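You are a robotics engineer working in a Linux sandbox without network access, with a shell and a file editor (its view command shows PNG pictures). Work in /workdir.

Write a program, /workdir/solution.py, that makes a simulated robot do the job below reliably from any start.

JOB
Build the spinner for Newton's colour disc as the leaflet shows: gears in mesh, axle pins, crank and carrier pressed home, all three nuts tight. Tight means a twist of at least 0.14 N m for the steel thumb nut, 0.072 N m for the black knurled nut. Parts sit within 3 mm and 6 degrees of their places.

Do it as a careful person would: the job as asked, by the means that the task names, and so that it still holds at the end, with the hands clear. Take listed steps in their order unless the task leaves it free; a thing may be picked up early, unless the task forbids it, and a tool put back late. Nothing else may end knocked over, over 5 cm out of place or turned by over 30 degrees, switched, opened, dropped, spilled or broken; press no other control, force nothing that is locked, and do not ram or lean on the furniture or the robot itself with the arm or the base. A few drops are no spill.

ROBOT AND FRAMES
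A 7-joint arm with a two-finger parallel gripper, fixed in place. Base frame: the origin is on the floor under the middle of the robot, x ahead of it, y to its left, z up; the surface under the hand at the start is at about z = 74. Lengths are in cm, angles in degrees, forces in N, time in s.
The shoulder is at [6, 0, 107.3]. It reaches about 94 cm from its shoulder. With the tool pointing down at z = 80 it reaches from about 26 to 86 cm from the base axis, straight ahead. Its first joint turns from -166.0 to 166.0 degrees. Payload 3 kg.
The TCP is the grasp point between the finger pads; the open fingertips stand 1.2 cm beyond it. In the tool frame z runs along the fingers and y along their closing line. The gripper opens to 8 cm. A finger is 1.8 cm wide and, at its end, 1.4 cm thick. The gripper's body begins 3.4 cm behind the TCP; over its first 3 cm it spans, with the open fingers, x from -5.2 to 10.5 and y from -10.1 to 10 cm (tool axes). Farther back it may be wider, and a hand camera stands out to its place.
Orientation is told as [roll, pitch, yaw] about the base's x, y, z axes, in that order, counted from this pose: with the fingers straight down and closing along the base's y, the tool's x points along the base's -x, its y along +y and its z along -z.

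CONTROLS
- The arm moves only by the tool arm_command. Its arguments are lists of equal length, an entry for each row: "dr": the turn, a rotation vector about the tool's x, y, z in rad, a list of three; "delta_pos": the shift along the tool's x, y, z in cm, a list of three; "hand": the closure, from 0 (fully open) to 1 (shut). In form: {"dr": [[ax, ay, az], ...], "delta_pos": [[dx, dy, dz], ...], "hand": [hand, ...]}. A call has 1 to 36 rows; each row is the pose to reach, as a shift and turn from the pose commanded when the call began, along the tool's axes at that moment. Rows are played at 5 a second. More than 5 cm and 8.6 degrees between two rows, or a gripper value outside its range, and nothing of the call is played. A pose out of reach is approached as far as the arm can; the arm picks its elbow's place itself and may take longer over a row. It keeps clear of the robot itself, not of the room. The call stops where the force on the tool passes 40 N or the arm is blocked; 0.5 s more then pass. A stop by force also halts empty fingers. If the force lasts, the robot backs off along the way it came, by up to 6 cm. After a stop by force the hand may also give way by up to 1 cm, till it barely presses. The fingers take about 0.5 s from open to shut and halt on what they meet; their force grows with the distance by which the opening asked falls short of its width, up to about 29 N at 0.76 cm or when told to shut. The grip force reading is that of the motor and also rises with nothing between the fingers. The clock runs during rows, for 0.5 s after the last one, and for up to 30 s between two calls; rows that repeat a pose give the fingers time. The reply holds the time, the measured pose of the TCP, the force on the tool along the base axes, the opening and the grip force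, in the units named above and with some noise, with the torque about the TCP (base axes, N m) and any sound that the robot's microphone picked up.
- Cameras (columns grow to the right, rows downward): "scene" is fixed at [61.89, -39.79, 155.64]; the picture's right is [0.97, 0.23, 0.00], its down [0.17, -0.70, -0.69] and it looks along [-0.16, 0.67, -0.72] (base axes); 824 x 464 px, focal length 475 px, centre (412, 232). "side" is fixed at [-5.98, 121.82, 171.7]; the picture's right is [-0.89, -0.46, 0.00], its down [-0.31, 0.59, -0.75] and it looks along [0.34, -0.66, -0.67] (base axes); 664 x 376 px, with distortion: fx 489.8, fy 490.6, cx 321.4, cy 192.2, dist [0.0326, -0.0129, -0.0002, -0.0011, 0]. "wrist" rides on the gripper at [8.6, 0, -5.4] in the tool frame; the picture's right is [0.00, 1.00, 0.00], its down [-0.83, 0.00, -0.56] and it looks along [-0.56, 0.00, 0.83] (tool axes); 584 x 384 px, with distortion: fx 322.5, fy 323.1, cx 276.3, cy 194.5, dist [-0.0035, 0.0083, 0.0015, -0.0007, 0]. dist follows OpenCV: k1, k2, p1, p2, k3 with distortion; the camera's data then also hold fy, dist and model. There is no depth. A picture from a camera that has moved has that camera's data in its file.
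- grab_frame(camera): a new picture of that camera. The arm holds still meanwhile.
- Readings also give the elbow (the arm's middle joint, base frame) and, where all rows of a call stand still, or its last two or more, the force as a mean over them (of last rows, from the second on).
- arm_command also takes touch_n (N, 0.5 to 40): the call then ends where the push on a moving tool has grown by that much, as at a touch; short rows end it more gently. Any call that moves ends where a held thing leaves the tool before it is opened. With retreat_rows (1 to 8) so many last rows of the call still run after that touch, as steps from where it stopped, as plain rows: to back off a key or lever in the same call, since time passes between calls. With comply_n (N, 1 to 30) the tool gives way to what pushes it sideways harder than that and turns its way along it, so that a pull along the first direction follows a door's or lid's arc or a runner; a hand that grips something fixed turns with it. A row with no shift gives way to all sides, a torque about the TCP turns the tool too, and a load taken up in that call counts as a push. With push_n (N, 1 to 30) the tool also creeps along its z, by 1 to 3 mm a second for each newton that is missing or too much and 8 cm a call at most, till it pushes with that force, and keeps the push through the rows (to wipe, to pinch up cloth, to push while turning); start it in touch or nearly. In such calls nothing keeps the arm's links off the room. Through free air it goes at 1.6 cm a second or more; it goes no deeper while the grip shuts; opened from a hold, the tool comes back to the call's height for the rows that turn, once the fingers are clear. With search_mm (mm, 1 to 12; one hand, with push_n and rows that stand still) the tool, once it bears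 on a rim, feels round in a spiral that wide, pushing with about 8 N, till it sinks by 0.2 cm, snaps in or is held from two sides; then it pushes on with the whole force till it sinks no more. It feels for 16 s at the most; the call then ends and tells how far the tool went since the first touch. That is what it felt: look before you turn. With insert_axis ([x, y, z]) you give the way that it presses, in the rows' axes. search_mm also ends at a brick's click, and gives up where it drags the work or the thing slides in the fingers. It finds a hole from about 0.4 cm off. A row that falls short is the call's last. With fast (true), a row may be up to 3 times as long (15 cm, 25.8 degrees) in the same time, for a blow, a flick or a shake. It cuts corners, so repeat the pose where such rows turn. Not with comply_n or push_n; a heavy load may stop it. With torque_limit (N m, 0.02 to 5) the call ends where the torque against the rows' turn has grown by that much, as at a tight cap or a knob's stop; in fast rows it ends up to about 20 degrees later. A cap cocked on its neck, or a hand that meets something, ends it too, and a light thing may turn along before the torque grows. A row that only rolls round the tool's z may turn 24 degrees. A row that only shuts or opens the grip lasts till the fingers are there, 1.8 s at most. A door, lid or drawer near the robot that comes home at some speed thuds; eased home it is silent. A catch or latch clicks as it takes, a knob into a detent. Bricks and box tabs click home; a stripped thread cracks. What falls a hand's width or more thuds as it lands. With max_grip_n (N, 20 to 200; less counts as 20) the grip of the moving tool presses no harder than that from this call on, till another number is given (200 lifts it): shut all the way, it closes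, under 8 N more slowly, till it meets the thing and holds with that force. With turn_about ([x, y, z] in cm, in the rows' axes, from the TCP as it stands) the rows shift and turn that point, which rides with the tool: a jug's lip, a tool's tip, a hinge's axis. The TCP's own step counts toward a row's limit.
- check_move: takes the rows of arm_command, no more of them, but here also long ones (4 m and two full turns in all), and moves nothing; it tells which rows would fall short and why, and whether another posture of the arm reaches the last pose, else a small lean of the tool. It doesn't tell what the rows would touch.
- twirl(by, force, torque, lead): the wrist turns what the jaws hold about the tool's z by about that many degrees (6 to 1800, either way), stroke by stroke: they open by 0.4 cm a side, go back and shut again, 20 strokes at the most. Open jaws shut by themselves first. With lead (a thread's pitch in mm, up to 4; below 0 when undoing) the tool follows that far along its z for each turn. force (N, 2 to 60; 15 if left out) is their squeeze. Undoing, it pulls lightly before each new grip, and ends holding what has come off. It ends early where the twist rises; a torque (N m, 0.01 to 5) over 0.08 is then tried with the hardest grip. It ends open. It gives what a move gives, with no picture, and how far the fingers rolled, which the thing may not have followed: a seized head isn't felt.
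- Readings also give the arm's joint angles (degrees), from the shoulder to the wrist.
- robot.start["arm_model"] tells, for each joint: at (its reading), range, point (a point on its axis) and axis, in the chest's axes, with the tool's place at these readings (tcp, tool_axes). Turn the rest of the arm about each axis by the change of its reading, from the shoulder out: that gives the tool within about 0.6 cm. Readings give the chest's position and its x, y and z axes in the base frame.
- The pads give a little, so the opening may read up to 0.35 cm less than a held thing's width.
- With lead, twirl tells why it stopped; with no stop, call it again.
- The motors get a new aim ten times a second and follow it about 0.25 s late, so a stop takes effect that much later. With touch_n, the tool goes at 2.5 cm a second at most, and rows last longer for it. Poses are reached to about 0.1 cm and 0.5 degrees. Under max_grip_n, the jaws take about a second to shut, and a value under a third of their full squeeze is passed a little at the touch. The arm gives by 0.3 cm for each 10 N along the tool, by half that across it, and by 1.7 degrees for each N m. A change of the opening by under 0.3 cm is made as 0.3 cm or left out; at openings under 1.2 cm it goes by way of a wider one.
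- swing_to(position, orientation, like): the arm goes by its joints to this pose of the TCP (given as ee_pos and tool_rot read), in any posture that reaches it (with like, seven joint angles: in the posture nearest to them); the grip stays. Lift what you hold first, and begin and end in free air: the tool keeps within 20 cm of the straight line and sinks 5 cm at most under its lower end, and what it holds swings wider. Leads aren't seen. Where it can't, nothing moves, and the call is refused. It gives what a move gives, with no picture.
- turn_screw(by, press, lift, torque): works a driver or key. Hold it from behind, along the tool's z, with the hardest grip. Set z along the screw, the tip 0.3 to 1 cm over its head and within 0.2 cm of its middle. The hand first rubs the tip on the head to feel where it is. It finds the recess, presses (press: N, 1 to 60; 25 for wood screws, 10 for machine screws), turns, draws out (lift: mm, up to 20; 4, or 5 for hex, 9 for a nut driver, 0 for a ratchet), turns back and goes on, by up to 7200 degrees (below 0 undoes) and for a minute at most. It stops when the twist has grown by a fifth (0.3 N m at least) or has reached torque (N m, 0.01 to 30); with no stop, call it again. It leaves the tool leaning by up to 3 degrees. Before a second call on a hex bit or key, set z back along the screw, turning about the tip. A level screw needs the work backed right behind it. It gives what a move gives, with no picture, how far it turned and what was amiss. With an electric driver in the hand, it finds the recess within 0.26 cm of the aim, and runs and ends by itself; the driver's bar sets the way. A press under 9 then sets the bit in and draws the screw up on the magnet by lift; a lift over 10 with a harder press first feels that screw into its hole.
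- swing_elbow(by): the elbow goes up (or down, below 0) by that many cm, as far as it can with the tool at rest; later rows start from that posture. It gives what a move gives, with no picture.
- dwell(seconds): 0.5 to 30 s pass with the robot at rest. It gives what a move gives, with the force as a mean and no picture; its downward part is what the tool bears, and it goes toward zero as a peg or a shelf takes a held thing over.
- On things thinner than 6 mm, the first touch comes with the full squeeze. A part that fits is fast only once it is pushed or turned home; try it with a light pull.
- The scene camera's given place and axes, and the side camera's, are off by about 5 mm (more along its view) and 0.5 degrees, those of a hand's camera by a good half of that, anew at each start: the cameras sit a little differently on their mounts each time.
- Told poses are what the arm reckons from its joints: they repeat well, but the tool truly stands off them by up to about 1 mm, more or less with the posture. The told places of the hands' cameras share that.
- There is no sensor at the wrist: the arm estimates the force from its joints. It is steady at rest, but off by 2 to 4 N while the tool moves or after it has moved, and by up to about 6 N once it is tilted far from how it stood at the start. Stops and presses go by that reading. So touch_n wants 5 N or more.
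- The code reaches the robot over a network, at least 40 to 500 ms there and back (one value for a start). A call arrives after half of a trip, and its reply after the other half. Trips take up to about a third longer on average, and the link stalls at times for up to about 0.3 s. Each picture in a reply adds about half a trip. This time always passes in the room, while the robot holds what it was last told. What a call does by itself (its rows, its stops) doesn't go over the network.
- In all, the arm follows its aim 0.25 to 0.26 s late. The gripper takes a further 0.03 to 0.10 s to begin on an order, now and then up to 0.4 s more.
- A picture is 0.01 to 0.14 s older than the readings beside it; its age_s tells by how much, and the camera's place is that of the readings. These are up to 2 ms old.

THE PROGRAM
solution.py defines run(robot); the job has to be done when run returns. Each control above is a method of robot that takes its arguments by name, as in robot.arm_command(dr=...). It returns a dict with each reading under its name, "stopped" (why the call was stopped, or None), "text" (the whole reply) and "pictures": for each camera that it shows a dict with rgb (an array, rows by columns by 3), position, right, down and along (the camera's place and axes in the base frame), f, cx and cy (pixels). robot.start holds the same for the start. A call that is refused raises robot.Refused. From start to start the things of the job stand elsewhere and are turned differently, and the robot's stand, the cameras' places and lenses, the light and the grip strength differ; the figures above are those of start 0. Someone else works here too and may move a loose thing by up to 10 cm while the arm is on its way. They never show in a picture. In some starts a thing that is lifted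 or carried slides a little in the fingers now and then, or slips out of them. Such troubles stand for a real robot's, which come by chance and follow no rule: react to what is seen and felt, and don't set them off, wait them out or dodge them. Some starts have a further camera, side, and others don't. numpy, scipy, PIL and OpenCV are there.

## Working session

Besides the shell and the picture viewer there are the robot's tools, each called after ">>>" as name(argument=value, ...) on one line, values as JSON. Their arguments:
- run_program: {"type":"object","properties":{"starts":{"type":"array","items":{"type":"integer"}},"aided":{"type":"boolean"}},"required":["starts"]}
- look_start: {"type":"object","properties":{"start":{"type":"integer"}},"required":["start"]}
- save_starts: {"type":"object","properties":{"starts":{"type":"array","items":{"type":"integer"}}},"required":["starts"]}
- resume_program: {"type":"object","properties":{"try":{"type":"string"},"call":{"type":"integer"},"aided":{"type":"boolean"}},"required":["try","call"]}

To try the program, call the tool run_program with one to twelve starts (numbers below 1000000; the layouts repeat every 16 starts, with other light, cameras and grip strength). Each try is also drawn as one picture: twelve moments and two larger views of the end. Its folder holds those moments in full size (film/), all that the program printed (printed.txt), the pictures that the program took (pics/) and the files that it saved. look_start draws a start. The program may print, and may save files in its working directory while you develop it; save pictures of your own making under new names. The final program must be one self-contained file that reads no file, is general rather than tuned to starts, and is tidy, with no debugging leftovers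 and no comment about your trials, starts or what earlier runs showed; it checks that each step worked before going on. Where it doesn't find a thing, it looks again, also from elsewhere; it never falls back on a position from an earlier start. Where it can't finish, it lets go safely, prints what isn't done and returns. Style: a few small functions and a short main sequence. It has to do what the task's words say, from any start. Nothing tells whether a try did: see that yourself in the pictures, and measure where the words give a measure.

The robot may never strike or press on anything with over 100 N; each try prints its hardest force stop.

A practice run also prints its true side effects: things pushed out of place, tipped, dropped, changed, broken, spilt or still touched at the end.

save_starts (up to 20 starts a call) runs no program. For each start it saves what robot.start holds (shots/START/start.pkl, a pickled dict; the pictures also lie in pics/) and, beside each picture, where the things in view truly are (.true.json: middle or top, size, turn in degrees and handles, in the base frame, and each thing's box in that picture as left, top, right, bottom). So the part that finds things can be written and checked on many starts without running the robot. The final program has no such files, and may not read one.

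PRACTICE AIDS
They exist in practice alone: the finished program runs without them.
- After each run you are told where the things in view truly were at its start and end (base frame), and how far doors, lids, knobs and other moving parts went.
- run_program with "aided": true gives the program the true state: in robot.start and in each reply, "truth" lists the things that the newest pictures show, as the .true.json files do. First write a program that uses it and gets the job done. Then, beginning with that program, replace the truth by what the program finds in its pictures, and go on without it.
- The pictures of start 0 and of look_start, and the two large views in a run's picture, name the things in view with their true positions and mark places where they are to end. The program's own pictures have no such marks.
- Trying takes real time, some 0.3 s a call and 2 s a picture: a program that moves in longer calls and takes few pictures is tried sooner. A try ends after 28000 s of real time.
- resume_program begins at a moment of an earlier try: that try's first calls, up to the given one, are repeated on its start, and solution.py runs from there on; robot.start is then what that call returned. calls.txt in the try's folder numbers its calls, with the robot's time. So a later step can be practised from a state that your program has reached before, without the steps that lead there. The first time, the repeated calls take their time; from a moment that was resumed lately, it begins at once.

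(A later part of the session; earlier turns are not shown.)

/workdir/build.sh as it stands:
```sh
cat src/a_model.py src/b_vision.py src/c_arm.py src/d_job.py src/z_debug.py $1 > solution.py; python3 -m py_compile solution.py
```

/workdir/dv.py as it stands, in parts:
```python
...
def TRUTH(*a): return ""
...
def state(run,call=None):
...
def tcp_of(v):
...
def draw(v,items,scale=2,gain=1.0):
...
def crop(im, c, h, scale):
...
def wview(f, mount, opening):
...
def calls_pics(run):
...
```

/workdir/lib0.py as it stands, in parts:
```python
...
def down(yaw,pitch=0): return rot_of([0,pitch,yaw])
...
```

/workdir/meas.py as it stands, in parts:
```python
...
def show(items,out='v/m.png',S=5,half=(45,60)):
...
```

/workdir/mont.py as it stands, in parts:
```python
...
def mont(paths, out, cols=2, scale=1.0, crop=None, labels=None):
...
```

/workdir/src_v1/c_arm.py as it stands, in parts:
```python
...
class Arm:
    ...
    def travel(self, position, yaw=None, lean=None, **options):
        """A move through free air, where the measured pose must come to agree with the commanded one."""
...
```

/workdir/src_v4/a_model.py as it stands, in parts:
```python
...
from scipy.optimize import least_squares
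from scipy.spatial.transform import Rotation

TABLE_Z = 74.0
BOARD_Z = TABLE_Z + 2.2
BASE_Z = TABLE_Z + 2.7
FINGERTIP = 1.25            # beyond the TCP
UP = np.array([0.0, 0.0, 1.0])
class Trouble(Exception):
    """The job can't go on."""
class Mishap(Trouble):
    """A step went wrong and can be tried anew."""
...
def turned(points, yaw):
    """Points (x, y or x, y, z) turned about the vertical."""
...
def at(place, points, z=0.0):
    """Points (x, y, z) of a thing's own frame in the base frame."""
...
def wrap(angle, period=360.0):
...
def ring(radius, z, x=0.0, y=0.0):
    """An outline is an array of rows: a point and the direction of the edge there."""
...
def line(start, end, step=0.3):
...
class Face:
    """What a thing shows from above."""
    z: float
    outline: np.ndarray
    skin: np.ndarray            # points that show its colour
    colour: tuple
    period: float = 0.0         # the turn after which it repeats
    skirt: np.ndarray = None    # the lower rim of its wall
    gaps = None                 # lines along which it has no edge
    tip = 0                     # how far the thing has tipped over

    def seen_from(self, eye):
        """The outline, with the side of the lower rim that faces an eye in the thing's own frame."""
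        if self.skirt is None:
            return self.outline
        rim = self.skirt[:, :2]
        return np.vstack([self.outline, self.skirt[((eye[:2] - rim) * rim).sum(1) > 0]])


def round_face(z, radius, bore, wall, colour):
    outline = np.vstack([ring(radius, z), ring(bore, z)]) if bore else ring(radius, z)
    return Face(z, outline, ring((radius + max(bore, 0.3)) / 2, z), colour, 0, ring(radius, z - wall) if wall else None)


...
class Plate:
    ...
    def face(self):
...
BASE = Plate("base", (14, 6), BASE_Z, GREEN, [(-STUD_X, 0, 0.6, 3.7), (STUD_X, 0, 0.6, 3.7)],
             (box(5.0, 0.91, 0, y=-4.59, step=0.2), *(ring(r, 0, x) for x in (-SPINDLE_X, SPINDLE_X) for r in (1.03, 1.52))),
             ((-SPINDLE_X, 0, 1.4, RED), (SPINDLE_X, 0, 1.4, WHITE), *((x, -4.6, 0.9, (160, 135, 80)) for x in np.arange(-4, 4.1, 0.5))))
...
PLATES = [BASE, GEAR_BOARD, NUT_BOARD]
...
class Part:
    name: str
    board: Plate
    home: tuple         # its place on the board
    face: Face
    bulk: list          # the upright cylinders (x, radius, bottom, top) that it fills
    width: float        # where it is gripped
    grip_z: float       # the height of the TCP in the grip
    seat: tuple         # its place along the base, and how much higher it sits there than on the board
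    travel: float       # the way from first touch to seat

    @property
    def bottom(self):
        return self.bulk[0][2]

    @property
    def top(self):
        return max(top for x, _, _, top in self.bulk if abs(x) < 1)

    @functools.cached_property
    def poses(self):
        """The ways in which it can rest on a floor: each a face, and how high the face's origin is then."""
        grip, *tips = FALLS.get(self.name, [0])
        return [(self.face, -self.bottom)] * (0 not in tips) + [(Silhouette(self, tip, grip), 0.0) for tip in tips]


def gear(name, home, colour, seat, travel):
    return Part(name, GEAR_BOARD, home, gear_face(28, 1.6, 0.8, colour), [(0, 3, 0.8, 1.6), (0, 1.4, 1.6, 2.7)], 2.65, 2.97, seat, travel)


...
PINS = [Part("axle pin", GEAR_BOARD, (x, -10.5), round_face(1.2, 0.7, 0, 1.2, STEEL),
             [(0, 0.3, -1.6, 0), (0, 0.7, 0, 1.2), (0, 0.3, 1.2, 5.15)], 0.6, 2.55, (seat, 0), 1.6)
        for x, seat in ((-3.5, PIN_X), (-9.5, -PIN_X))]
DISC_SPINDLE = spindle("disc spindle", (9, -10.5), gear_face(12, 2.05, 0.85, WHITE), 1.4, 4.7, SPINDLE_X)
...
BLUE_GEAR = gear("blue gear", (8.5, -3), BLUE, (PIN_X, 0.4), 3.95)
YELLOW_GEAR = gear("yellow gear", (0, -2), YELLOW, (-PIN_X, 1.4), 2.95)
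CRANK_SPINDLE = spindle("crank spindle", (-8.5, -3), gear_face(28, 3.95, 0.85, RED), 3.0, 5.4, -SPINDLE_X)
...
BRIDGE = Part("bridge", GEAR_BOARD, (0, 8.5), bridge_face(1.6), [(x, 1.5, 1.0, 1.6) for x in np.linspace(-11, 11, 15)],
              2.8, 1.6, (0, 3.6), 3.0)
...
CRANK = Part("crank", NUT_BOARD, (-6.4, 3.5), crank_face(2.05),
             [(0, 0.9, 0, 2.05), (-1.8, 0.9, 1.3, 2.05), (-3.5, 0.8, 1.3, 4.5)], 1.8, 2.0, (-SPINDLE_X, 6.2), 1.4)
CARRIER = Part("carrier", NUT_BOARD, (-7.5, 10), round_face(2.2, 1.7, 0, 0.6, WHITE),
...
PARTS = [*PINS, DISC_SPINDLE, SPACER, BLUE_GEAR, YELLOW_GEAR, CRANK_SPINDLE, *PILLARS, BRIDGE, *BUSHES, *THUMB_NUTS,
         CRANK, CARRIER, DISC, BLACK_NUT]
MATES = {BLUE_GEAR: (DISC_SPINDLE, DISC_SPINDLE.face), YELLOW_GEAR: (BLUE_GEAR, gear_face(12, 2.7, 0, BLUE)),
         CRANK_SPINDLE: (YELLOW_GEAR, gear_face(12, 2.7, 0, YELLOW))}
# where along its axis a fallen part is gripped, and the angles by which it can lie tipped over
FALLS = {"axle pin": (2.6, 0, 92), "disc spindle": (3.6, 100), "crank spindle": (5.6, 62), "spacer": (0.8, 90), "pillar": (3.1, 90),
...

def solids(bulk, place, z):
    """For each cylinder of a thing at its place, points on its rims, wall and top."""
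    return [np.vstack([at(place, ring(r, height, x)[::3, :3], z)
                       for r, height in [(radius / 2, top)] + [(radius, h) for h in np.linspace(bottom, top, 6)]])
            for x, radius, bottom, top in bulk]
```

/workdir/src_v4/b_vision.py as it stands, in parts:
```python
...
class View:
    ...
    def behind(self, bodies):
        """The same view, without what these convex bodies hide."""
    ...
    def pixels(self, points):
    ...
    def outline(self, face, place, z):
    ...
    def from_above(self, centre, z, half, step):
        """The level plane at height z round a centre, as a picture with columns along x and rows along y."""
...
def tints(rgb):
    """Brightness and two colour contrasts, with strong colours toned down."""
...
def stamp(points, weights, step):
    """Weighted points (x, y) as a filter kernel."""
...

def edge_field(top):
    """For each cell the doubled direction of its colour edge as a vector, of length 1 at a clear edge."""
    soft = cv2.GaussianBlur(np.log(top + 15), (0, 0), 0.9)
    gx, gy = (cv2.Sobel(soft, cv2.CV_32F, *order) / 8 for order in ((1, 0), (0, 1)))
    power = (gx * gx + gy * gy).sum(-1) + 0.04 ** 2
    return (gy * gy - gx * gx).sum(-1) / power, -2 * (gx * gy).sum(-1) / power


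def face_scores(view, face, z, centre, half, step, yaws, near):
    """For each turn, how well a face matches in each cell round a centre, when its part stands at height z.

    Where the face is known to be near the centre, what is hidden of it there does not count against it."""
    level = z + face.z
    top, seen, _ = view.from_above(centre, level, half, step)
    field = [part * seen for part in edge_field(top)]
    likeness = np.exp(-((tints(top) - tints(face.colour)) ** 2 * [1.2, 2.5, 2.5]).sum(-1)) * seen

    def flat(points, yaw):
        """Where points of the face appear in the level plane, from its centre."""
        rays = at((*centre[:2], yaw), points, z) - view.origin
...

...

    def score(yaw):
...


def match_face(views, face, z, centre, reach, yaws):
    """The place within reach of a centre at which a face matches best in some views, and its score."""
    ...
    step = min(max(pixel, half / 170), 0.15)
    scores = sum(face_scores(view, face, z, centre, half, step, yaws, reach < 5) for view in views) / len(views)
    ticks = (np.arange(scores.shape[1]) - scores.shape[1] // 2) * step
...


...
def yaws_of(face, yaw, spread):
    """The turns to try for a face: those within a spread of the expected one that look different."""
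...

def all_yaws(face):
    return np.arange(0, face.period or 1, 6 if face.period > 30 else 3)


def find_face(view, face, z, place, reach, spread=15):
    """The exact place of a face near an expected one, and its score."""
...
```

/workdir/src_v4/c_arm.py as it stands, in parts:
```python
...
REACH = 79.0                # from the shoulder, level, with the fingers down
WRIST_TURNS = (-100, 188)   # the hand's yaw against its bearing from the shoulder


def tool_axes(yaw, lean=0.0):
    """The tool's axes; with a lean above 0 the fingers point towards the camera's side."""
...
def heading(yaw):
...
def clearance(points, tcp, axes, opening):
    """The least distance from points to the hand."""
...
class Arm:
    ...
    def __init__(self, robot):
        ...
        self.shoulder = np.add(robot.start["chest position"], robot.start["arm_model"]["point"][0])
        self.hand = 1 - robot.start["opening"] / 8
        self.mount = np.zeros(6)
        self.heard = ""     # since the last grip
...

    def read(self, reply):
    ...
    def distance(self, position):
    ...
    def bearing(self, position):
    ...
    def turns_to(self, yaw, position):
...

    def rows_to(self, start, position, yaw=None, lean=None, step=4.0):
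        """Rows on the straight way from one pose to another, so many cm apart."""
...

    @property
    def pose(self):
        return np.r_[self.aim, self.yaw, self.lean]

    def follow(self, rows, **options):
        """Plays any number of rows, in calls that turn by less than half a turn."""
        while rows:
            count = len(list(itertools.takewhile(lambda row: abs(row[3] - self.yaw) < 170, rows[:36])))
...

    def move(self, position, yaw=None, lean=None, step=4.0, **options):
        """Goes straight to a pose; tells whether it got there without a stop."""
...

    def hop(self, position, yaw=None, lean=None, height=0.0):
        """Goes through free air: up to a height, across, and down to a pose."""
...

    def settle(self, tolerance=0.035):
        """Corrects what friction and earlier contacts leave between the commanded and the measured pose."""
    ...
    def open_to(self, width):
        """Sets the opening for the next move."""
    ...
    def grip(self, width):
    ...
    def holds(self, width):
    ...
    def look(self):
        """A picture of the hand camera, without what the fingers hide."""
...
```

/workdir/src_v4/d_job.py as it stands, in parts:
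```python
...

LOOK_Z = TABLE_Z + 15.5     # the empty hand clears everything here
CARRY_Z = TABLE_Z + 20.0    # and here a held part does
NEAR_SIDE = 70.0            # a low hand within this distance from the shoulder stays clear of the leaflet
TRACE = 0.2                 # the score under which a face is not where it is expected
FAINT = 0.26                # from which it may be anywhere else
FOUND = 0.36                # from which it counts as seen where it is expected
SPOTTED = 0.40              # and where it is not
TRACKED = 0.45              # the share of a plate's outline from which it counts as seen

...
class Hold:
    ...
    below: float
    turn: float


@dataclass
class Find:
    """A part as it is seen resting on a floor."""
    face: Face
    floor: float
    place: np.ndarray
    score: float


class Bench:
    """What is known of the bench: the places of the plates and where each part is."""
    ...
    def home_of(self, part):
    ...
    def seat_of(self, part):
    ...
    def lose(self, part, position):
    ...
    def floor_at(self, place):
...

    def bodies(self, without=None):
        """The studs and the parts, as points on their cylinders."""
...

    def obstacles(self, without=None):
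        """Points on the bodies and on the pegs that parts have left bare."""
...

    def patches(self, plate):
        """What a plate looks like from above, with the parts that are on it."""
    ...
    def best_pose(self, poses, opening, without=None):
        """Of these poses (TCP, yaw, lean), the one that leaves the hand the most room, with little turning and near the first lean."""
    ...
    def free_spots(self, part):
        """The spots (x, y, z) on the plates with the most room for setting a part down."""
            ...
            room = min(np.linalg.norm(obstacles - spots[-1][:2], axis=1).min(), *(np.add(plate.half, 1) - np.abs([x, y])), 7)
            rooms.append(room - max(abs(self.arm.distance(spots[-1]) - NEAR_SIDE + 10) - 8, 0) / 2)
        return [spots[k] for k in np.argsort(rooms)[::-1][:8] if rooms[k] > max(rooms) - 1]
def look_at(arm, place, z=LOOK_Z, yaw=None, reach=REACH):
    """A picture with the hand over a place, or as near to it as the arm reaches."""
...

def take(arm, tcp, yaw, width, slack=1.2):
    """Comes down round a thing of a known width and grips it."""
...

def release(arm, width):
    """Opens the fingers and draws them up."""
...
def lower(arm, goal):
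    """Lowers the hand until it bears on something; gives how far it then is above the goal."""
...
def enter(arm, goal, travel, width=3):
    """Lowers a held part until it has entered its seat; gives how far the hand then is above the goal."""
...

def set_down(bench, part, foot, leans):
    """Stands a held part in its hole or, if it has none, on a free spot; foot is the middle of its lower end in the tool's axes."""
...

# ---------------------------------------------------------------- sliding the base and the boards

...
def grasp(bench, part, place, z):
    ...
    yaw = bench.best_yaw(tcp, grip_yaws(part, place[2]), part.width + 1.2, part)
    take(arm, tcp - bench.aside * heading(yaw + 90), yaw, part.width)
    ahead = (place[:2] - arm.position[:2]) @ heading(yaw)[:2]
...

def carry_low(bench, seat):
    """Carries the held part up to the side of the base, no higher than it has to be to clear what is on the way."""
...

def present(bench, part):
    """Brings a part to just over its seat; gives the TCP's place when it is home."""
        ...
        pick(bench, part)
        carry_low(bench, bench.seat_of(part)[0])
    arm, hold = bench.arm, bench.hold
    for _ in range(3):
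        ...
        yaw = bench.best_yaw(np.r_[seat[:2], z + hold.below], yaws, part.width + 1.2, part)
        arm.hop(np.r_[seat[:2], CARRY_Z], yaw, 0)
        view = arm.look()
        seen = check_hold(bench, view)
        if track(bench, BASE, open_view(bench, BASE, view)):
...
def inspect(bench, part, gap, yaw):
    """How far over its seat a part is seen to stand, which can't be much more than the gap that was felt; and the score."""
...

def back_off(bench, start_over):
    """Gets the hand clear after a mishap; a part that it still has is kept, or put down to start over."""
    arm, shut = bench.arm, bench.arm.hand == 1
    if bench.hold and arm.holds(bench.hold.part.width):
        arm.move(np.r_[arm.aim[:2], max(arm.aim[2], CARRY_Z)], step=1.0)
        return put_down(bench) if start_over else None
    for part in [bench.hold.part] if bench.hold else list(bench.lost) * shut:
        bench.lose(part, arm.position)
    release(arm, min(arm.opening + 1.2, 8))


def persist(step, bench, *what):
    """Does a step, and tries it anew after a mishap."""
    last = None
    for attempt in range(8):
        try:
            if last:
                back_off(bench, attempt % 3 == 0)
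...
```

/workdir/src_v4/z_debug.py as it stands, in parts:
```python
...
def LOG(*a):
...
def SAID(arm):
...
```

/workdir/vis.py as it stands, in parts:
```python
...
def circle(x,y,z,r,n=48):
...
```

```bash
cd /workdir && python3 - <<'EOF'
p='src/a_model.py'; s=open(p).read()
a=s.index("    @functools.cached_property\n    def poses"); b=s.index("def gear(name")
s=s[:a]+'''    @functools.cached_property
    def poses(self):
        """The ways in which it can rest on a floor, upright first."""
        return [Pose(self, *way) for way in RESTS[self.name]]


'''+s[b:]
a=s.index("# where along its axis a fallen part"); b=s.index("def solids(")
s=s[:a]+'''# the ways in which parts come to rest: tipped over by an angle, with the heights along the axis at which they can be gripped so
RESTS = {
    "axle pin": [(0, [2.55]), (96, [2.4, 3.1, 3.8])],
    "disc spindle": [(0, [4.7]), (100, [3.6, 4.8, 6.1])],
    "spacer": [(0, [0.5]), (90, [0.7])],
    "blue gear": [(0, [2.2]), (180, [1.2])],
    "yellow gear": [(0, [2.2]), (180, [1.2])],
    "crank spindle": [(0, [5.4]), (62, [5.6, 6.1]), (125, [5.6, 6.1])],
    "pillar": [(0, [3.7]), (90, [2.3, 1.0, 3.1])],
    "bridge": [(0, [1.3])],
    "bush": [(0, [0.95]), (90, [1.0]), (54, [1.0]), (180, [0.95])],
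    "thumb nut": [(0, [0.7]), (90, [1.0])],
    "crank": [(21, [1.6], 180), (90, [3.4], 90, -3.5), (90, [3.4], -90, -3.5), (146, [1.2])],
    "carrier": [(0, [3.55]), (63, [3.55]), (119, [1.9])],
    "colour disc": [(0, [1.8])],
    "black nut": [(0, [0.7]), (90, [1.0])]}


class Pose:
    """A part that is spun about its axis and then tipped over towards x; the origin is on the floor, under its first grip."""

    def __init__(self, part, tip, grips, spin=0, grip_x=0):
        self.part, self.tip, self.spin, self.colour = part, tip, spin, part.face.colour
        self.axes = Rotation.from_euler("zy", [spin, tip], degrees=True).as_matrix()
        self.grips = np.array([(grip_x, 0, z) for z in grips])
        self.z = -((np.vstack(solids(part.bulk, (0, 0, 0), 0)) - self.grips[0]) @ self.axes[2]).min()
        self.plain = not tip and part not in PINS and part.face.period in (0, 180)
        self.period = 360 if tip % 180 else part.face.period * self.plain
        self.outline = self.seen_from(np.array([0, 1, 100]))
        x, radius, bottom, top = max(part.bulk, key=lambda cylinder: cylinder[1])
        wall = np.vstack([ring(0.8 * radius, z, x)[:, :3] for z in np.linspace(bottom, top, 5)[1:-1]])
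        self.skin = self.laid(part.face.skin if self.plain else wall[(wall - [x, 0, 0])[:, :2] @ self.axes[2, :2] > -0.01])
        self.gaps = None if part.bottom >= 0 else self.laid(np.vstack(
            [line((0, y, end + 0.4 * way), (0, y, end + 2.4 * way), 0.2) for y in (-0.25, 0.25) for end, way in ((part.bottom, -1), (part.top, 1))]))
        self.blur = 0.28 * (part in (BLUE_GEAR, YELLOW_GEAR))

    def laid(self, rows):
        """Points or outline rows of the upright part, in this pose."""
        points = (rows[..., :3] - self.grips[0]) @ self.axes.T + self.z * UP
        return np.c_[points, rows[:, 3:] @ self.axes.T] if rows.shape[-1] > 3 else points

    def seen_from(self, eye):
        """The walls and rims that an eye sees; on a shaft it is the edges of the gleam that show."""
        sight = (eye - self.z * UP) @ self.axes
        if self.plain:
            return self.laid(self.part.face.seen_from(sight))
        sight /= np.linalg.norm(sight)
        across = np.cross(UP, sight) / np.linalg.norm(sight[:2])
        rows = []
        for x, radius, bottom, top in self.part.bulk:
            aside = across * radius * (0.6 if radius < 0.5 else 1)
            rows += [line([x, 0, bottom] + side * aside, [x, 0, top] + side * aside, 0.15) for side in (-1, 1)]
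            for z, facing in ((bottom, sight[2] < 0), (top, sight[2] > 0)):
                rim = ring(radius - 0.2 * (radius == 3), z, x)
                rows.append(rim[facing | (np.cross(rim[:, 3:], UP) @ sight > 0)][::2])
        rows = np.vstack(rows)
        px, py, pz = np.moveaxis(rows[:, None, :3] + np.linspace(0.1, 6, 30)[:, None] * sight, -1, 0)
        hidden = [(np.hypot(px - x, py) < radius - 0.2 * (radius == 3)) & (bottom < pz) & (pz < top) for x, radius, bottom, top in self.part.bulk if radius > 0.5]
        return self.laid(rows[~np.any(hidden, axis=(0, 2))])


'''+s[b:]
s=s.replace('''    tip = 0                     # how far the thing has tipped over
''','''    blur = 0.0                  # the size of details that are to be overlooked
''')
s=s.replace("[(0, 0.9, 0, 2.05), (-1.8, 0.9, 1.3, 2.05), (-3.5, 0.8, 1.3, 4.5)]","[(0, 0.9, 0, 2.05), *((x, 0.89, 1.3, 2.05) for x in (-1.2, -2.4, -3.5)), (-3.5, 0.8, 2.05, 4.5)]")
open(p,'w').write(s)

p='src/b_vision.py'; s=open(p).read()
s=s.replace('''def edge_field(top):''','''def edge_field(top, blur):''').replace("(0, 0), 0.9)\n    gx","(0, 0), max(blur, 0.9))\n    gx")
a=s.index("def face_scores("); b=s.index("def match_face(")
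s=s[:a]+'''def face_scores(view, face, z, centre, half, step, yaws, least_share):
    """For each turn, how well a face matches in each cell round a centre, when its part stands at height z.

    What is hidden of the face does not count against it as long as some share of it is in sight."""
    level = z + face.z
    top, seen, _ = view.from_above(centre, level, half, step)
    seen = seen.astype(np.float32)
    field = [part * seen for part in edge_field(top, face.blur / step)]
    likeness = np.exp(-((tints(top) - tints(face.colour)) ** 2 * np.float32([1.2, 2.5, 2.5])).sum(-1)) * seen

    def flat(points, yaw):
        """Where points of the face appear in the level plane, from its centre."""
        rays = at((*centre[:2], yaw), points, z) - view.origin
        return (view.origin + rays * (level - view.origin[2]) / rays[:, 2:])[:, :2] - centre[:2]

    def mean(points, *terms):
        """For each cell, the mean over the points in sight round it of some pictures, each with its weights."""
        share, *sums = (cv2.filter2D(image, -1, stamp(points, weights, step)) for image, weights in ((seen, 1.0), *terms))
        return sum(sums) / np.maximum(share, least_share)

    def along(outline, yaw):
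        """For each cell, how well edges run along an outline that is centred there."""
        points = flat(outline[:, :3], yaw)
        dx, dy = (flat(outline[:, :3] + 0.01 * outline[:, 3:], yaw) - points).T
        return mean(points, *zip(field, (np.cos(2 * np.arctan2(dy, dx)), np.sin(2 * np.arctan2(dy, dx)))))

    def score(yaw):
        edges = along(view.outline(face, (*centre[:2], yaw), z), yaw) - (0 if face.gaps is None else np.maximum(along(face.gaps, yaw), 0))
        return edges * np.sqrt(np.clip(mean(flat(face.skin[:, :3], yaw), (likeness, 1.0)), 0, 1))
    return np.array([score(yaw) for yaw in yaws], np.float32)


'''+s[b:]
s=s.replace("yaws, reach < 5) for view","yaws, 0.75 if isinstance(face, Pose) else 0.4) for view")
s=s.replace('''def all_yaws(face):
    return np.arange(0, face.period or 1, 6 if face.period > 30 else 3)


''','')
open(p,'w').write(s)
EOF
cat > cases.py <<'EOF'
"""labelled search pictures of dropped parts"""
from dv import *
def bench_of(run, call):
    st=state(run,call); b=Bench.__new__(Bench); d=st['bench']
    b.places={PLATES[k[1]]:v for k,v in d['places'].items()}
    for key in ('fitted','strays','lost'): setattr(b,key,{PARTS[k[1]]:v for k,v in d[key].items()})
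    b.hold=None;b.tried=[];b.aside=0
    return b,st['arm']['mount']
# run, state call, part, first call, last call, true middle, tip
CASES=[('019_start44',164,2,24,132,(10.2,66.0),100),
('019_start36',96,2,96,106,(39.7,45.5),0),('019_start36',157,4,157,187,(55,55.9),180),('019_start36',187,6,202,216,(35.4,48.3),62),('019_start36',264,9,274,285,(36.4,57.6),0),
('019_start36',317,14,331,455,(57.3,23.3),90),('019_start36',470,15,481,492,(66.3,35.8),0),('019_start36',508,17,539,549,(58.06,37.56),0),
('019_start33',56,1,56,200,(57.1,40.6),96),('019_start33',738,2,748,760,(42.4,42.4),100),('019_start33',848,5,861,893,(49.3,49),0),('019_start33',893,8,904,914,(66.5,38.3),0),
('019_start33',996,12,1007,1018,(66.8,26.6),0),('019_start33',1033,15,1043,1160,(74,33.3),119),
('019_start35',35,0,35,47,(37,51),96),('019_start35',221,6,221,232,(25.4,65.6),62),('019_start35',356,8,356,368,(53.6,27.7),90),('019_start35',482,11,482,492,(53,33.3),180),
('019_start35',502,11,502,660,(0,0),0),('019_start35',1157,13,1171,1255,(45.5,17.8),0)]
def load(case):
    run,call,k,a,b,true,tip=case; bench,m=bench_of(run,call); part=PARTS[k]; bench.lose(part,np.zeros(2))
    if run=='019_start44': bench.places[BASE]=np.array([58.94,47.7,76.27])
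    wide,close=[],[]
    for c,f in calls_pics(run):
        if a<=c<=b:
            v=wview(f,m,8.0); tcp,T=tcp_of(v)
            if abs(tcp[2]-CARRY_Z)<0.6: wide.append((c,v,np.r_[(tcp-4*T[:,0])[:2],0]))
            elif abs(tcp[2]-LOOK_Z-2)<0.6: close.append((c,v,np.r_[tcp[:2],0]))
    return bench,part,wide,[close[i:i+3] for i in range(0,len(close)-2,3)]
EOF
cat > t17.py <<'EOF'
from cases import *
import sys,time
from multiprocessing import Pool
cv2.setNumThreads(1)
def hidden(bench,part):
    bare=[p for p in (*bench.fitted,*bench.strays,*bench.lost) if p.bottom>=0 and p is not part]
    return bench.bodies(part)+sum([solids([(x,1.2 if p in MATES else 0.35,0,1.6) for x,r,_,_ in p.bulk[:1]],*bench.home_of(p)) for p in bare if p is not BRIDGE],[])
def bf(views,poses,floors,centre,reach,yaws=None):
    return max(((*match_face(views,po,fl,centre,reach,np.arange(0,po.period or 1,8) if yaws is None else yaws),po,fl) for po in poses for fl in floors),key=lambda t:t[1])
def one(case):
    bench,part,wide,close=load(case); true=np.array(case[5]); H=hidden(bench,part); tw,fw,tc,fc=[],[],[],[]; t=time.time()
    for c,v,spot in wide[:7]:
        pl,sc,po,fl=bf([v.behind(H)],part.poses,(TABLE_Z,BOARD_Z+.25),spot,14)
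        (tw if np.linalg.norm(pl[:2]-true)<3.5 else fw).append(f"{sc:.2f}"+"!"*bool(np.linalg.norm(spot[:2]-true)<12 and np.linalg.norm(pl[:2]-true)>=3.5))
    tw_t=(time.time()-t)/max(len(wide[:7]),1); seen=[]
    for tri in close:
        lead=tri[0][2]
        if any(np.linalg.norm(lead-x)<2 for x in seen) or len(seen)>4: continue
        seen.append(lead); views=[v.behind(H) for _,v,_ in tri]; floors=TABLE_Z+np.array([0,0.45,0.9,1.35,1.8,2.2,2.7,3.15,3.6]); res=[]
        for po in part.poses:
            pl=bf(views,[po],floors[[0,3,6]],lead,3)[0]
            res.append(bf(views,[po],floors,pl,1,yaws_of(po,pl[2],4.5)))
        best=max(res,key=lambda t:t[1])
        if np.linalg.norm(best[0][:2]-true)<3.5: tc.append(' '.join(f"{po.tip}:{sc:.2f}+{fl-74:.1f}" for pl,sc,po,fl in res))
        else: fc.append(f"{best[1]:.2f}")
    return f"{case[0][-2:]} {part.name} {case[6]} | wide T {' '.join(tw)} F {' '.join(fw)} ({tw_t:.0f}s) | close T {' / '.join(tc[:1])} F {' '.join(fc)}"
if __name__=='__main__':
    ks=[int(a) for a in sys.argv[1:]] or range(len(CASES))
    for r in Pool(2).imap(one,[CASES[k] for k in ks]): print(r,flush=True)
EOF
time python3 t17.py
```

```text
44 disc spindle 100 | wide T 0.38 0.34 F 0.21 0.33 0.28 0.28 0.22 (4s) | close T 0:0.16+3.2 100:0.35+0.0 F 0.13 0.18 0.19 0.17
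36 disc spindle 0 | wide T 0.36 F  (4s) | close T 0:0.24+0.0 100:0.12+2.2 F 
36 blue gear 180 | wide T 0.80 0.80 0.81 F 0.08 0.07 0.05 0.06 (0s) | close T  F 
36 crank spindle 62 | wide T 0.48 F  (9s) | close T 0:0.05+0.0 62:0.37+0.0 125:0.15+0.0 F 
36 bridge 0 | wide T 0.56 F  (2s) | close T 0:0.42+3.2 F 
36 crank 90 | wide T  F 0.53! 0.37 0.35 0.42! 0.20 0.23 0.30 (10s) | close T 21:0.18+0.0 90:0.17+0.0 90:0.24+0.0 146:0.17+0.0 F 0.56 0.14 0.18 0.14
36 carrier 0 | wide T 0.89 F  (6s) | close T 0:0.93+0.0 63:0.18+0.5 119:0.25+0.0 F 
36 black nut 0 | wide T 0.61 F  (3s) | close T 0:0.61+2.7 90:0.28+1.8 F 
33 axle pin 96 | wide T 0.48 0.55 0.53 0.57 F 0.43 0.32 0.32 (5s) | close T 0:0.16+1.3 96:0.60+2.7 F 0.18 0.20 0.16 0.18
33 disc spindle 100 | wide T 0.46 F  (4s) | close T 0:0.14+2.2 100:0.41+0.0 F 
33 yellow gear 0 | wide T 0.87 0.56 F 0.76 0.49 0.72 0.24 0.29 (0s) | close T  F 
33 pillar 0 | wide T 0.83 F  (3s) | close T 0:0.81+0.0 90:0.25+0.5 F 
33 thumb nut 0 | wide T 0.71 F  (3s) | close T 0:0.73+2.2 90:0.34+1.3 F 
33 carrier 119 | wide T 0.53 F 0.62! 0.64 0.49 0.41 0.38 0.34 (7s) | close T  F 0.44 0.28 0.13 0.15 0.25
35 axle pin 96 | wide T 0.52 F  (5s) | close T 0:0.12+2.7 96:0.48+0.0 F 
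Still running in the background as job /tmp/bash_jobs.1000/a7314c6b1a66 (pid 7198).
```

```bash
cd /workdir && tail -5 /tmp/bash_jobs.1000/a7314c6b1a66/stdout; cat > t18.py <<'EOF'
from t17 import *
ims=[]
for k,n in ((5,0),(5,3),(10,2),(10,3),(13,0),(8,2),(18,1),(18,2)):
    case=CASES[k]; bench,part,wide,close=load(case); H=hidden(bench,part); c,v,spot=wide[n]; v=v.behind(H)
    pl,sc,po,fl=bf([v],part.poses,(TABLE_Z,BOARD_Z+.25),spot,14)
    im=draw(v,[(at(pl,v.outline(po,pl,fl)[:,:3],fl),(0,255,0))],scale=3); im[cv2.resize(v.clear,None,fx=3,fy=3)==0]//=2
    im=crop(im,v.pixels([[*pl[:2],fl]])[0]*3,210,280/420); cv2.putText(im,f"{part.name} {po.tip} {sc:.2f}",(3,14),0,0.5,(255,255,255)); ims.append(im)
mont(ims,'v/m.png',cols=4)
EOF
python3 t18.py
```

```text
35 crank spindle 62 | wide T 0.42 F  (9s) | close T 0:0.07+0.9 62:0.38+1.8 125:0.10+0.0 F 
35 pillar 90 | wide T 0.80 F  (3s) | close T 0:0.09+0.5 90:0.65+0.0 F 
35 bush 180 | wide T 0.85 F  (6s) | close T 0:0.61+0.0 90:0.27+0.0 54:0.45+0.0 180:0.65+0.0 F 
35 bush 0 | wide T  F 0.44 0.16 0.27 0.35 0.42 0.52 0.55 (6s) | close T  F 0.38 0.28 0.15 0.18 0.14
35 thumb nut 0 | wide T 0.54 0.54 F 0.34 0.47 (3s) | close T  F 0.18 0.23 0.26 0.25 0.24
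```

View /workdir/v/m.png

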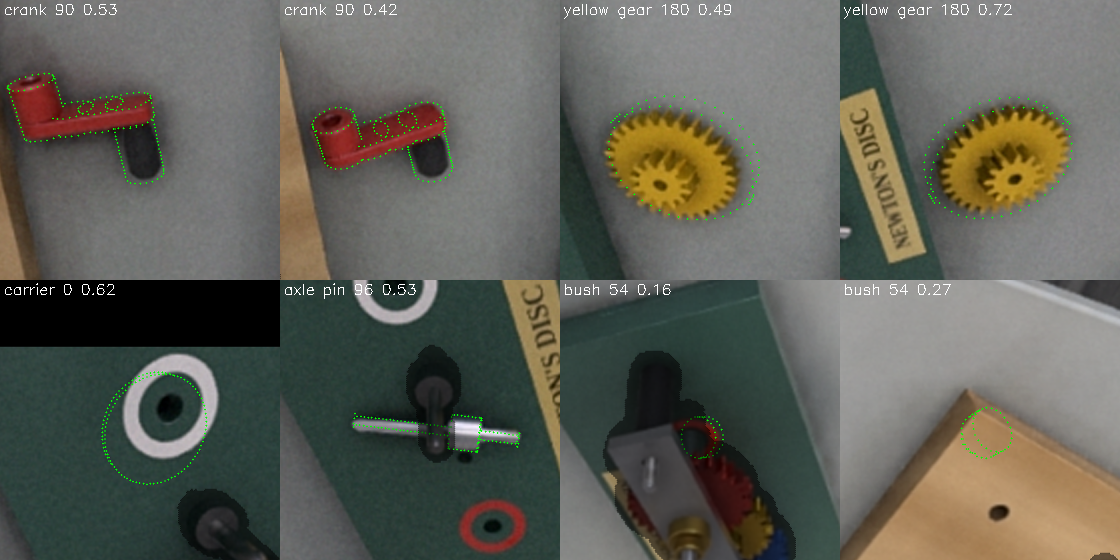

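```bash
cd /workdir && python3 - <<'EOF'
p='src/a_model.py'; s=open(p).read()
s=s.replace('''    skirt: np.ndarray = None    # the lower rim of its wall
''','''    skirt: np.ndarray = None    # the lower rim of its wall
    bore: float = 0.0
''')
s=s.replace("colour, 0, ring(radius, z - wall) if wall else None)","colour, 0, ring(radius, z - wall) if wall else None, bore)")
s=s.replace('''        return [Pose(self, *way) for way in RESTS[self.name]]''','''        return [Pose(self, *way) for way in [(0, [self.grip_z]), *FALLS.get(self.name, [])]]''')
a=s.index("# the ways in which parts come to rest"); b=s.index("def solids(")
s=s[:a]+'''# how parts come to rest after a fall: the angle by which they are tipped over, and where along the axis they are gripped then
FALLS = {"axle pin": [(96, [2.4, 4.4, 3.7])],
         "disc spindle": [(100, [3.6, 4.8, 6.1])],
         "spacer": [(90, [0.8])],
         "blue gear": [(180, [1.2])],
         "yellow gear": [(180, [1.2])],
         "crank spindle": [(62, [5.6, 6.1]), (125, [5.6, 6.1])],
         "pillar": [(90, [2.3, 1.0, 3.1])],
         "bush": [(90, [1.1]), (54, [1.1]), (180, [0.9])],
         "thumb nut": [(90, [1.1])],
         "crank": [(21, [1.9], 180), (90, [3.4], 90, -3.5), (90, [3.4], -90, -3.5), (146, [1.2])],
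         "carrier": [(63, [3.55]), (119, [1.9])],
         "black nut": [(90, [1.1])]}


class Pose:
    """The face of a part that is spun about its axis and tipped over towards x; its origin is on the floor, under the first grip."""

    def __init__(self, part, tip, grips, spin=0, grip_x=0):
        self.part, self.tip, self.colour = part, tip, part.face.colour
        self.axes = Rotation.from_euler("zy", [spin, tip], degrees=True).as_matrix()
        self.grips = np.array([(grip_x, 0, z) for z in grips])
        self.width = 2 * max(r for x, r, low, top in part.bulk if x == grip_x and low <= grips[0] <= top) if tip else part.width
        self.lift = -((part.body - self.grips[0]) @ self.axes[2]).min()
        self.z = self.lift if tip else part.face.z - part.bottom
        self.by_face = not tip and part not in (*PINS, *MATES)
        self.period = 360 if tip % 180 else part.face.period * self.by_face
        self.blur = 0.28 * (part in (BLUE_GEAR, YELLOW_GEAR))
        self.outline = self.seen_from(np.array([0, 1, 100]))
        x, radius, bottom, top = max(part.bulk, key=lambda cylinder: cylinder[1])
        wall = np.vstack([ring(0.8 * radius, z)[:, :3] for z in np.linspace(bottom, top, 5)[1:-1]])
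        self.skin = self.laid(part.face.skin if self.by_face else wall[wall[:, :2] @ self.axes[2, :2] > -0.01] + [x, 0, 0])
        beyond = [line((0, y, end + 0.4 * way), (0, y, end + 2.4 * way), 0.2)
                  for y in (-0.25, 0.25) for end, way in ((part.bottom, -1), (part.top, 1))]
        self.gaps = self.laid(np.vstack(beyond)) if part.bottom < 0 and not self.by_face else None

    def laid(self, rows):
        """Points or outline rows of the upright part, in this pose."""
        points = (rows[..., :3] - self.grips[0]) @ self.axes.T + self.lift * UP
        return np.c_[points, rows[:, 3:] @ self.axes.T] if rows.shape[-1] > 3 else points

    def seen_from(self, eye):
        """The walls and rims that an eye sees; on a shaft it is the edges of the gleam that show, on a gear the pitch circle."""
        part, sight = self.part, (eye - self.z * UP) @ self.axes
        if self.by_face:
            return self.laid(part.face.seen_from(sight))
        sight /= np.linalg.norm(sight)
        across = np.cross(UP, sight) / np.linalg.norm(sight[:2])
        bulk = [(x, min(radius, 2.8), bottom, top) for x, radius, bottom, top in part.bulk]
        rows = [ring(part.face.bore, part.top if sight[2] > 0 else part.bottom)] if part.face.bore and abs(sight[2]) > 0.3 else []
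        for x, radius, bottom, top in bulk:
            aside = across * radius * (0.6 if radius < 0.5 else 1)
            rows += [line([x, 0, bottom] + side * aside, [x, 0, top] + side * aside, 0.15) for side in (-1, 1)]
            for rim, facing in ((ring(radius, bottom, x), sight[2] < 0), (ring(radius, top, x), sight[2] > 0)):
                rows.append(rim[facing | (np.cross(rim[:, 3:], UP) @ sight > 0)][::2])
        rows = np.vstack(rows)
        xs, ys, zs = np.moveaxis(rows[:, None, :3] + np.linspace(0.1, 6, 30)[:, None] * sight, -1, 0)
        hidden = [(np.hypot(xs - x, ys) < radius) & (bottom < zs) & (zs < top) for x, radius, bottom, top in bulk if radius > 0.5]
        return self.laid(rows[~np.any(hidden, axis=(0, 2))])


'''+s[b:]
s=s.replace('''    @functools.cached_property
    def poses(self):''','''    @property
    def body(self):
        """Points all over it."""
        return np.vstack(solids(self.bulk, (0, 0, 0), 0))

    @functools.cached_property
    def poses(self):''')
open(p,'w').write(s)

p='src/c_arm.py'; s=open(p).read()
s=s.replace('''        self.hand = 1 - robot.start["opening"] / 8
''','''        self.hand = 0.0
''')
a=s.index("    def hop("); b=s.index("    def settle(")
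s=s[:a]+'''    def travel(self, rows):
        """Follows rows through free air."""
        if self.distance(rows[-1]) > REACH + 1.2:
            raise Mishap("the place is out of reach")
        if not self.follow(rows):
            raise Mishap("the arm was stopped on its way: " + self.reply["stopped"])
        self.settle(0.25)

    def hop(self, position, yaw=None, lean=None):
        """Goes to a pose by level and upright ways, crossing at the greater height."""
        height = max(min(self.aim[2], CARRY_Z), position[2])
        rows = self.rows_to(self.pose, np.r_[self.aim[:2], height], step=3)
        rows += self.rows_to(rows[-1], np.r_[position[:2], height], yaw, lean)
        self.travel(rows + self.rows_to(rows[-1], position, step=3))

'''+s[b:]
s=s.replace('''WRIST_TURNS = (-100, 188)   # the hand's yaw against its bearing from the shoulder
''','''WRIST_TURNS = (-100, 188)   # the hand's yaw against its bearing from the shoulder
LOOK_Z = TABLE_Z + 15.5     # the empty hand clears everything here
CARRY_Z = TABLE_Z + 20.0    # and here a held part does
''')
open(p,'w').write(s)

p='src/d_job.py'; s=open(p).read()
s=s.replace('''LOOK_Z = TABLE_Z + 15.5     # the empty hand clears everything here
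CARRY_Z = TABLE_Z + 20.0    # and here a held part does
''','')
s=s.replace('''SPOTTED = 0.40              # and where it is not
''','''SPOTTED = 0.42              # and where it is not
''')
s=s.replace('''    face: Face
    floor: float
    place: np.ndarray
    score: float
''','''    pose: Pose
    floor: float
    place: np.ndarray
    score: float

    def point(self, point):
        """Where a point of the part is."""
        return at(self.place, self.pose.laid(point), self.floor)
''')
a=s.index("    def obstacles("); b=s.index("    def patches(")
s=s[:a]+'''    def pegs(self, without=None):
        """The pegs that parts have left bare."""
        bare = [part for part in PARTS if part is not without and part.bottom >= 0 and not self.at_home(part)]
        return [peg for part in bare
                for peg in solids([(x, 1.2 if part in MATES else 0.4, 0, 1.7) for x, *_ in part.bulk], *self.home_of(part))]

    def obstacles(self, without=None):
        return np.vstack(self.bodies(without) + self.pegs())

'''+s[b:]
s=s.replace("rooms.append(room - max(abs(self.arm.distance(spots[-1]) - NEAR_SIDE + 10) - 8, 0) / 2)","rooms.append(room - max(abs(self.arm.distance(spots[-1]) - NEAR_SIDE + 6) - 5, 0) / 2)")

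a=s.index("def take(arm"); b=s.index("def release(")
s=s[:a]+'''def take(arm, tcp, yaw, width, slack=1.2, approach=4):
    """Comes down round a thing of a known width and grips it."""
    arm.open_to(width + slack)
    arm.hop(tcp + approach * UP, yaw, 0)
    if not arm.move(tcp, step=0.5, touch_n=10):
        LOG("  BUMP", arm.position - tcp, arm.force, SAID(arm))
        raise Mishap("the hand met something on its way down")
    arm.settle(0.06)
    arm.grip(0)
    if not arm.holds(width):
        LOG("  MISS", arm.opening, SAID(arm))
        raise Mishap("the fingers missed their hold")


def scoop(arm, tcp, yaw, lean, width):
    """Grips a thing whose place is only roughly known, with the fingers just clear of what they touch on the way down."""
    arm.open_to(width + 1.6)
    arm.hop(np.r_[tcp[:2], LOOK_Z], yaw, lean)
    if not (arm.move(tcp + 1.5 * UP, step=0.5, touch_n=9) and arm.move(tcp, step=0.25, touch_n=6)):
        arm.move(np.r_[tcp[:2], arm.position[2] + 0.1])
    arm.settle(0.06)
    if arm.position[2] < tcp[2] + 1.4:
        arm.grip(0)
    LOG("  scoop", arm.position - tcp, arm.opening, f"of {width:.1f} yaw {wrap(yaw - arm.bearing(tcp)):.0f} lean {lean}", SAID(arm))
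    if arm.hand < 1 or arm.opening < 0.25:
        raise Mishap("the fingers missed their hold")


def carry(bench, part, body, goal, yaw, lean=0.0):
    """Carries a part, given by points in the tool's axes, slowly and no higher than it takes to clear what is on the way."""
    arm, points = bench.arm, bench.obstacles(part)
    rows = np.array([arm.pose, *arm.rows_to(arm.pose, np.r_[goal[:2], arm.aim[2]], yaw, lean, step=2.5)])
    for row in rows:
        axes = tool_axes(*row[3:])
        held = body @ axes.T
        under = KDTree(row[:2] + held[:, :2]).query(points[:, :2])[0] < 3
        row[2] = points[under, 2].max(initial=BASE_Z) + 2.2 - min(held[:, 2].min(), -FINGERTIP)
        while clearance(points, row[:3], axes, arm.opening) < 1.5:
            row[2] += 1
    rows[[0, -1], 2] = np.maximum(rows[[0, -1], 2], [arm.aim[2], goal[2]])
    count = np.arange(len(rows))
    rows[:, 2] = (rows[:, 2] - 3 * abs(count[:, None] - count)).max(1)
    LOG("  carry", len(rows), np.round(rows[:, 2]).astype(int))
    arm.travel(arm.rows_to(arm.pose, rows[0, :3], step=2) + list(rows[1:]) + arm.rows_to(rows[-1], goal, step=2))


'''+s[b:]

a=s.index("def set_down("); b=s.index("# ---------------------------------------------------------------- sliding the base")
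s=s[:a]+'''def set_down(bench, part, axes, origin, leans):
    """Sets down a part that has these axes and this origin in the tool's: at home if it needs that to stand, else on a free spot."""
    arm, (home, z) = bench.arm, bench.home_of(part)
    body, upright, sides = part.body @ axes.T + origin, tool_axes(0, leans[0]) @ axes, np.arange(-60, 61, 15)
    yaws = [home[2] - np.degrees(np.arctan2(upright[1, 0], upright[0, 0]))] if part is CRANK else arm.bearing(home) + sides
    homing = (part.bottom < 0 or part is CRANK and not leans[0] and arm.turns_to(yaws[0], home)) and upright[2, 2] > 0.995
    if homing:
        poses = [(np.r_[home[:2], z] - tool_axes(yaw, leans[0]) @ origin, yaw, leans[0]) for yaw in yaws]
    else:
        poses = [(spot + max(1.6, -min(body @ tool_axes(0, lean)[2])) * UP, arm.bearing(spot) + side, lean)
                 for lean in leans for spot in bench.free_spots(part) for side in sides]
    goal, yaw, lean = bench.best_pose(poses, arm.opening + 1.2, part)
    carry(bench, part, body, goal + 4 * UP, yaw, lean)
    LOG("  set down", homing, goal, f"yaw {wrap(yaw - arm.bearing(goal)):.0f} lean {lean} of {leans[0]}", arm.opening)
    if arm.move(goal + 2.1 * UP, step=0.5, touch_n=8):
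        arm.settle()
    bench.lose(part, goal + tool_axes(yaw, lean) @ origin)
    enter(arm, goal, 1.4, 5) if homing else lower(arm, goal)
    release(arm, arm.opening + 1.6)
    if homing:
        del bench.lost[part]


# ---------------------------------------------------------------- getting back a part that has fallen or been moved

def best_find(bench, views, poses, floors, centre, reach, yaws=None):
    """The pose and floor that match best; a part rests on the table or a plate rather than on something else."""
    finds = [Find(pose, floor, *match_face(views, pose, floor, centre, reach,
                                           np.arange(0, pose.period or 1, 7.5) if yaws is None else yaws))
             for pose in poses for floor in floors]
    return max(finds, key=lambda find: find.score + 0.05 * bench.is_level(find))


def examine(bench, part, lead):
    """Looks at a spot from three sides; gives the pose of a part that agrees best with all three."""
    arm, known, finds = bench.arm, bench.bodies(part) + bench.pegs(part), []
    views = [look_at(arm, lead, LOOK_Z + 2, arm.bearing(lead) + turn, NEAR_SIDE + 2).behind(known) for turn in (-75, 45, 165)]
    floors = TABLE_Z + np.array([0, 0.45, 0.9, 1.35, 1.8, 2.2, 2.7, 3.15, 3.6, 4.05])
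    for pose in part.poses:
        place = best_find(bench, views, [pose], floors[[0, 3, 5, 7]], lead, 4).place
        finds.append(best_find(bench, views, [pose], floors, place, 1, yaws_of(pose, place[2], 4.5)))
    best = max(finds, key=lambda find: find.score + 0.05 * bench.is_level(find))
    LOG("    examine", best.place, *[f"| {f.pose.tip}: +{f.floor - TABLE_Z:.2f} {f.score:.2f}" for f in finds], TRUTH(bench, part))
    best.score -= 0.05 * sum(np.linalg.norm((place - best.place)[:2]) < 2 for place in bench.tried)
    return best


def leads(bench, part, turn, least, seen):
    """Places round the one where a part was last had at which something looks like it, but for those seen already."""
    arm, last = bench.arm, bench.lost[part]
    for spot in [last] + [last + 17 * heading(arm.bearing(last) + angle) for angle in (180, 120, -120, 60, -60, 0)]:
        yaw = arm.bearing(spot) + turn
        view = look_at(arm, spot - 4 * heading(yaw), CARRY_Z, yaw, NEAR_SIDE + 2).behind(bench.bodies(part) + bench.pegs(part))
        for _ in range(2):
            lead = best_find(bench, [view.behind(seen)], part.poses, (TABLE_Z, BOARD_Z + 0.25), spot, 14)
            LOG("  SEARCH", part.name, spot[:2], lead.pose.tip, lead.floor, lead.place, lead.score)
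            if lead.score < least or arm.distance(lead.place) > REACH + 2:
                break
            seen.append(lead.point(part.body))
            yield lead.place


def search(bench, part):
    """Finds a lost part: the first clear match, or the best one after looking all round twice."""
    clear, finds, seen = SPOTTED - 0.11 * (part in (DISC_SPINDLE, CRANK_SPINDLE)), [], []
    for turn, least in ((0, clear - 0.03), (90, FAINT)):
        for lead in leads(bench, part, turn, least, seen):
            finds.append(examine(bench, part, lead))
            if finds[-1].score > clear:
                return finds[-1]
        seat = bench.seat_of(part)[0]
        if not turn and np.linalg.norm((bench.lost[part] - seat)[:2]) < 3:
            look_at(bench.arm, seat)
            rise, score = inspect(bench, part, 3, seat[2])
            if score > FOUND:
                del bench.lost[part]
                bench.fitted[part] = rise
                raise Mishap(f"the {part.name} has dropped onto its seat")
    if max([0] + [find.score for find in finds]) < FAINT:
        raise Trouble(f"the {part.name} was not found")
    return max(finds, key=lambda find: find.score)


def leaned_grip(find):
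    """The TCP's place, the yaw and the lean for taking a fallen part near its top."""
    tcp = find.point(find.pose.grips[-1])
    return np.r_[tcp[:2], max(tcp[2], find.floor + 1.62)], find.place[2], min(find.pose.tip, 45)


def find_again(bench, part):
    find = examine(bench, part, bench.lost[part])
    if find.score < FAINT:
        raise Mishap(f"the {part.name} is not where it was laid")
    return find


def lay_out(bench, find):
    """Moves a part as it lies to a free spot, turned so that the leaning hand can come at it."""
    arm, pose, part = bench.arm, find.pose, find.pose.part
    yaws = find.place[2] + np.arange(0, 360, 180 if pose.period > 30 else 15)
    grips = [np.r_[x, y, max(z, find.floor + FINGERTIP + 0.1)] for x, y, z in find.point(pose.grips)]
    tcp, yaw, lean = bench.best_pose(list(itertools.product(grips, yaws, (0, 20, -20))), pose.width + 1.6, part)
    scoop(arm, tcp - 0.5 * UP * (pose.tip > 0 and tcp[2] < find.floor + 1.5), yaw, lean, pose.width)
    body, offset = (find.point(part.body) - arm.position) @ arm.axes, arm.position - [*find.place[:2], find.floor]
    middle = pose.laid(part.body).mean(0) * [1, 1, 0]
    options = [Find(pose, spot[2], np.r_[(spot - turned(middle, along))[:2], along], 0)
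               for spot in bench.free_spots(part) for along in arm.bearing(spot) + np.arange(100, 181, 20)]
    grips = [leaned_grip(option) for option in options]
    best = bench.best_pose(grips, pose.width + 1.6, part)
    laid = next(option for option, grip in zip(options, grips) if grip is best)
    turn = laid.place[2] - find.place[2]
    goal = turned(offset, turn) + [*laid.place[:2], laid.floor]
    carry(bench, part, body, goal + 2 * UP, yaw + turn, lean)
    LOG("  lay", goal, wrap(laid.place[2] - arm.bearing(goal)), arm.opening)
    bench.lose(part, laid.place)
    lower(arm, goal)
    release(arm, arm.opening + 1.6)


def stand_up(bench, find):
    """Takes a fallen part with the hand leaning, leans the hand over the other way and sets the part down."""
    arm, pose, part = bench.arm, find.pose, find.pose.part
    if not pose.period:
        grips = [leaned_grip(Find(pose, find.floor, np.r_[find.place[:2], arm.bearing(find.place) + along], 0)) for along in range(100, 181, 20)]
        find.place[2] = bench.best_pose(grips, pose.width + 1.6, part)[1]
    tcp, yaw, lean = leaned_grip(find)
    scoop(arm, tcp, yaw, lean, pose.width)
    origin = (find.point(np.zeros(3)) - arm.position) @ tool_axes(yaw, lean)
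    origin[1] = bench.aside
    set_down(bench, part, tool_axes(0, lean).T @ pose.axes, origin, max(lean - pose.tip, -60) + np.arange(0, 16, 5))


def recover(bench, part):
    """Finds a lost part and leaves it standing at a known place."""
    find = search(bench, part)
    bench.tried.append(find.place)
    for _ in range(4):
        at_home = np.linalg.norm((find.place - bench.home_of(part)[0])[:2]) < 0.5
        if not find.pose.tip and (at_home or bench.is_level(find)):
            del bench.lost[part]
            if not at_home:
                bench.strays[part] = (find.place, find.floor - part.bottom)
            return
        lay_out(bench, find)
        find = find_again(bench, part)
        if find.pose.tip:
            stand_up(bench, find)
            if part not in bench.lost:
                return
            find = find_again(bench, part)
    raise Mishap(f"the {part.name} does not stay upright")


'''+s[b:]
s=s.replace('''    def bodies(self, without=None):''','''    def is_level(self, find):
        return abs(find.floor - self.floor_at(find.point(find.pose.part.body).mean(0))) < 0.3

    def bodies(self, without=None):''')
s=s.replace('''    turn: float


@dataclass
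class Find''','''    turn: float

    @property
    def frame(self):
        """The part's axes and origin in the tool's axes."""
        return tool_axes(-self.turn).T, np.r_[-self.offset[0], self.offset[1], self.below]


@dataclass
class Find''')
s=s.replace("take(arm, tcp - bench.aside * heading(yaw + 90), yaw, part.width)","take(arm, tcp - bench.aside * heading(yaw + 90), yaw, part.width, approach=4 + 4 * (part in bench.strays))")
a=s.index("def carry_low("); b=s.index("def present(")
s=s[:a]+s[b:]
s=s.replace('''        carry_low(bench, bench.seat_of(part)[0])
''','')
s=s.replace('''        arm.hop(np.r_[seat[:2], CARRY_Z], yaw, 0)
        view = arm.look()
''','''        axes, origin = hold.frame
        carry(bench, part, part.body @ axes.T + origin, np.r_[seat[:2], CARRY_Z], yaw)
        view = arm.look()
''')
a=s.index("def back_off("); b=s.index("def persist(")
s=s[:a]+'''def back_off(bench, start_over):
    """Gets the hand clear after a mishap. A part that it still has as it should is kept, unless the step is to start over."""
    arm, hold = bench.arm, bench.hold
    has_something = arm.hand == 1 and arm.opening > 0.25
    if hold and (arm.holds(hold.part.width) or has_something and arm.position[2] > LOOK_Z):
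        arm.move(np.r_[arm.aim[:2], max(arm.aim[2], CARRY_Z)], step=1.0)
        if start_over or not arm.holds(hold.part.width):
            set_down(bench, hold.part, *hold.frame, [0])
        return
    if has_something and bench.lost:
        arm.move(np.r_[arm.aim[:2], TABLE_Z + FINGERTIP], step=0.4, touch_n=7)
    for part in [hold.part] if hold else list(bench.lost) * (arm.hand == 1):
        bench.lose(part, arm.position)
    release(arm, arm.opening + 1.2)


'''+s[b:]
open(p,'w').write(s)
p='src/a_model.py'; s=open(p).read()
s=s.replace("from scipy.spatial.transform import","from scipy.spatial import KDTree\nfrom scipy.spatial.transform import")
open(p,'w').write(s)
EOF
grep -n "put_down\|height=" src/*.py x7_head.py
```

```text
x7_head.py:37:                persist(lambda b: (pick(b, part), carry_low(b, b.seat_of(part)[0]), b.arm.hop(np.r_[b.seat_of(part)[0][:2], CARRY_Z]), put_down(b)), bench)
```

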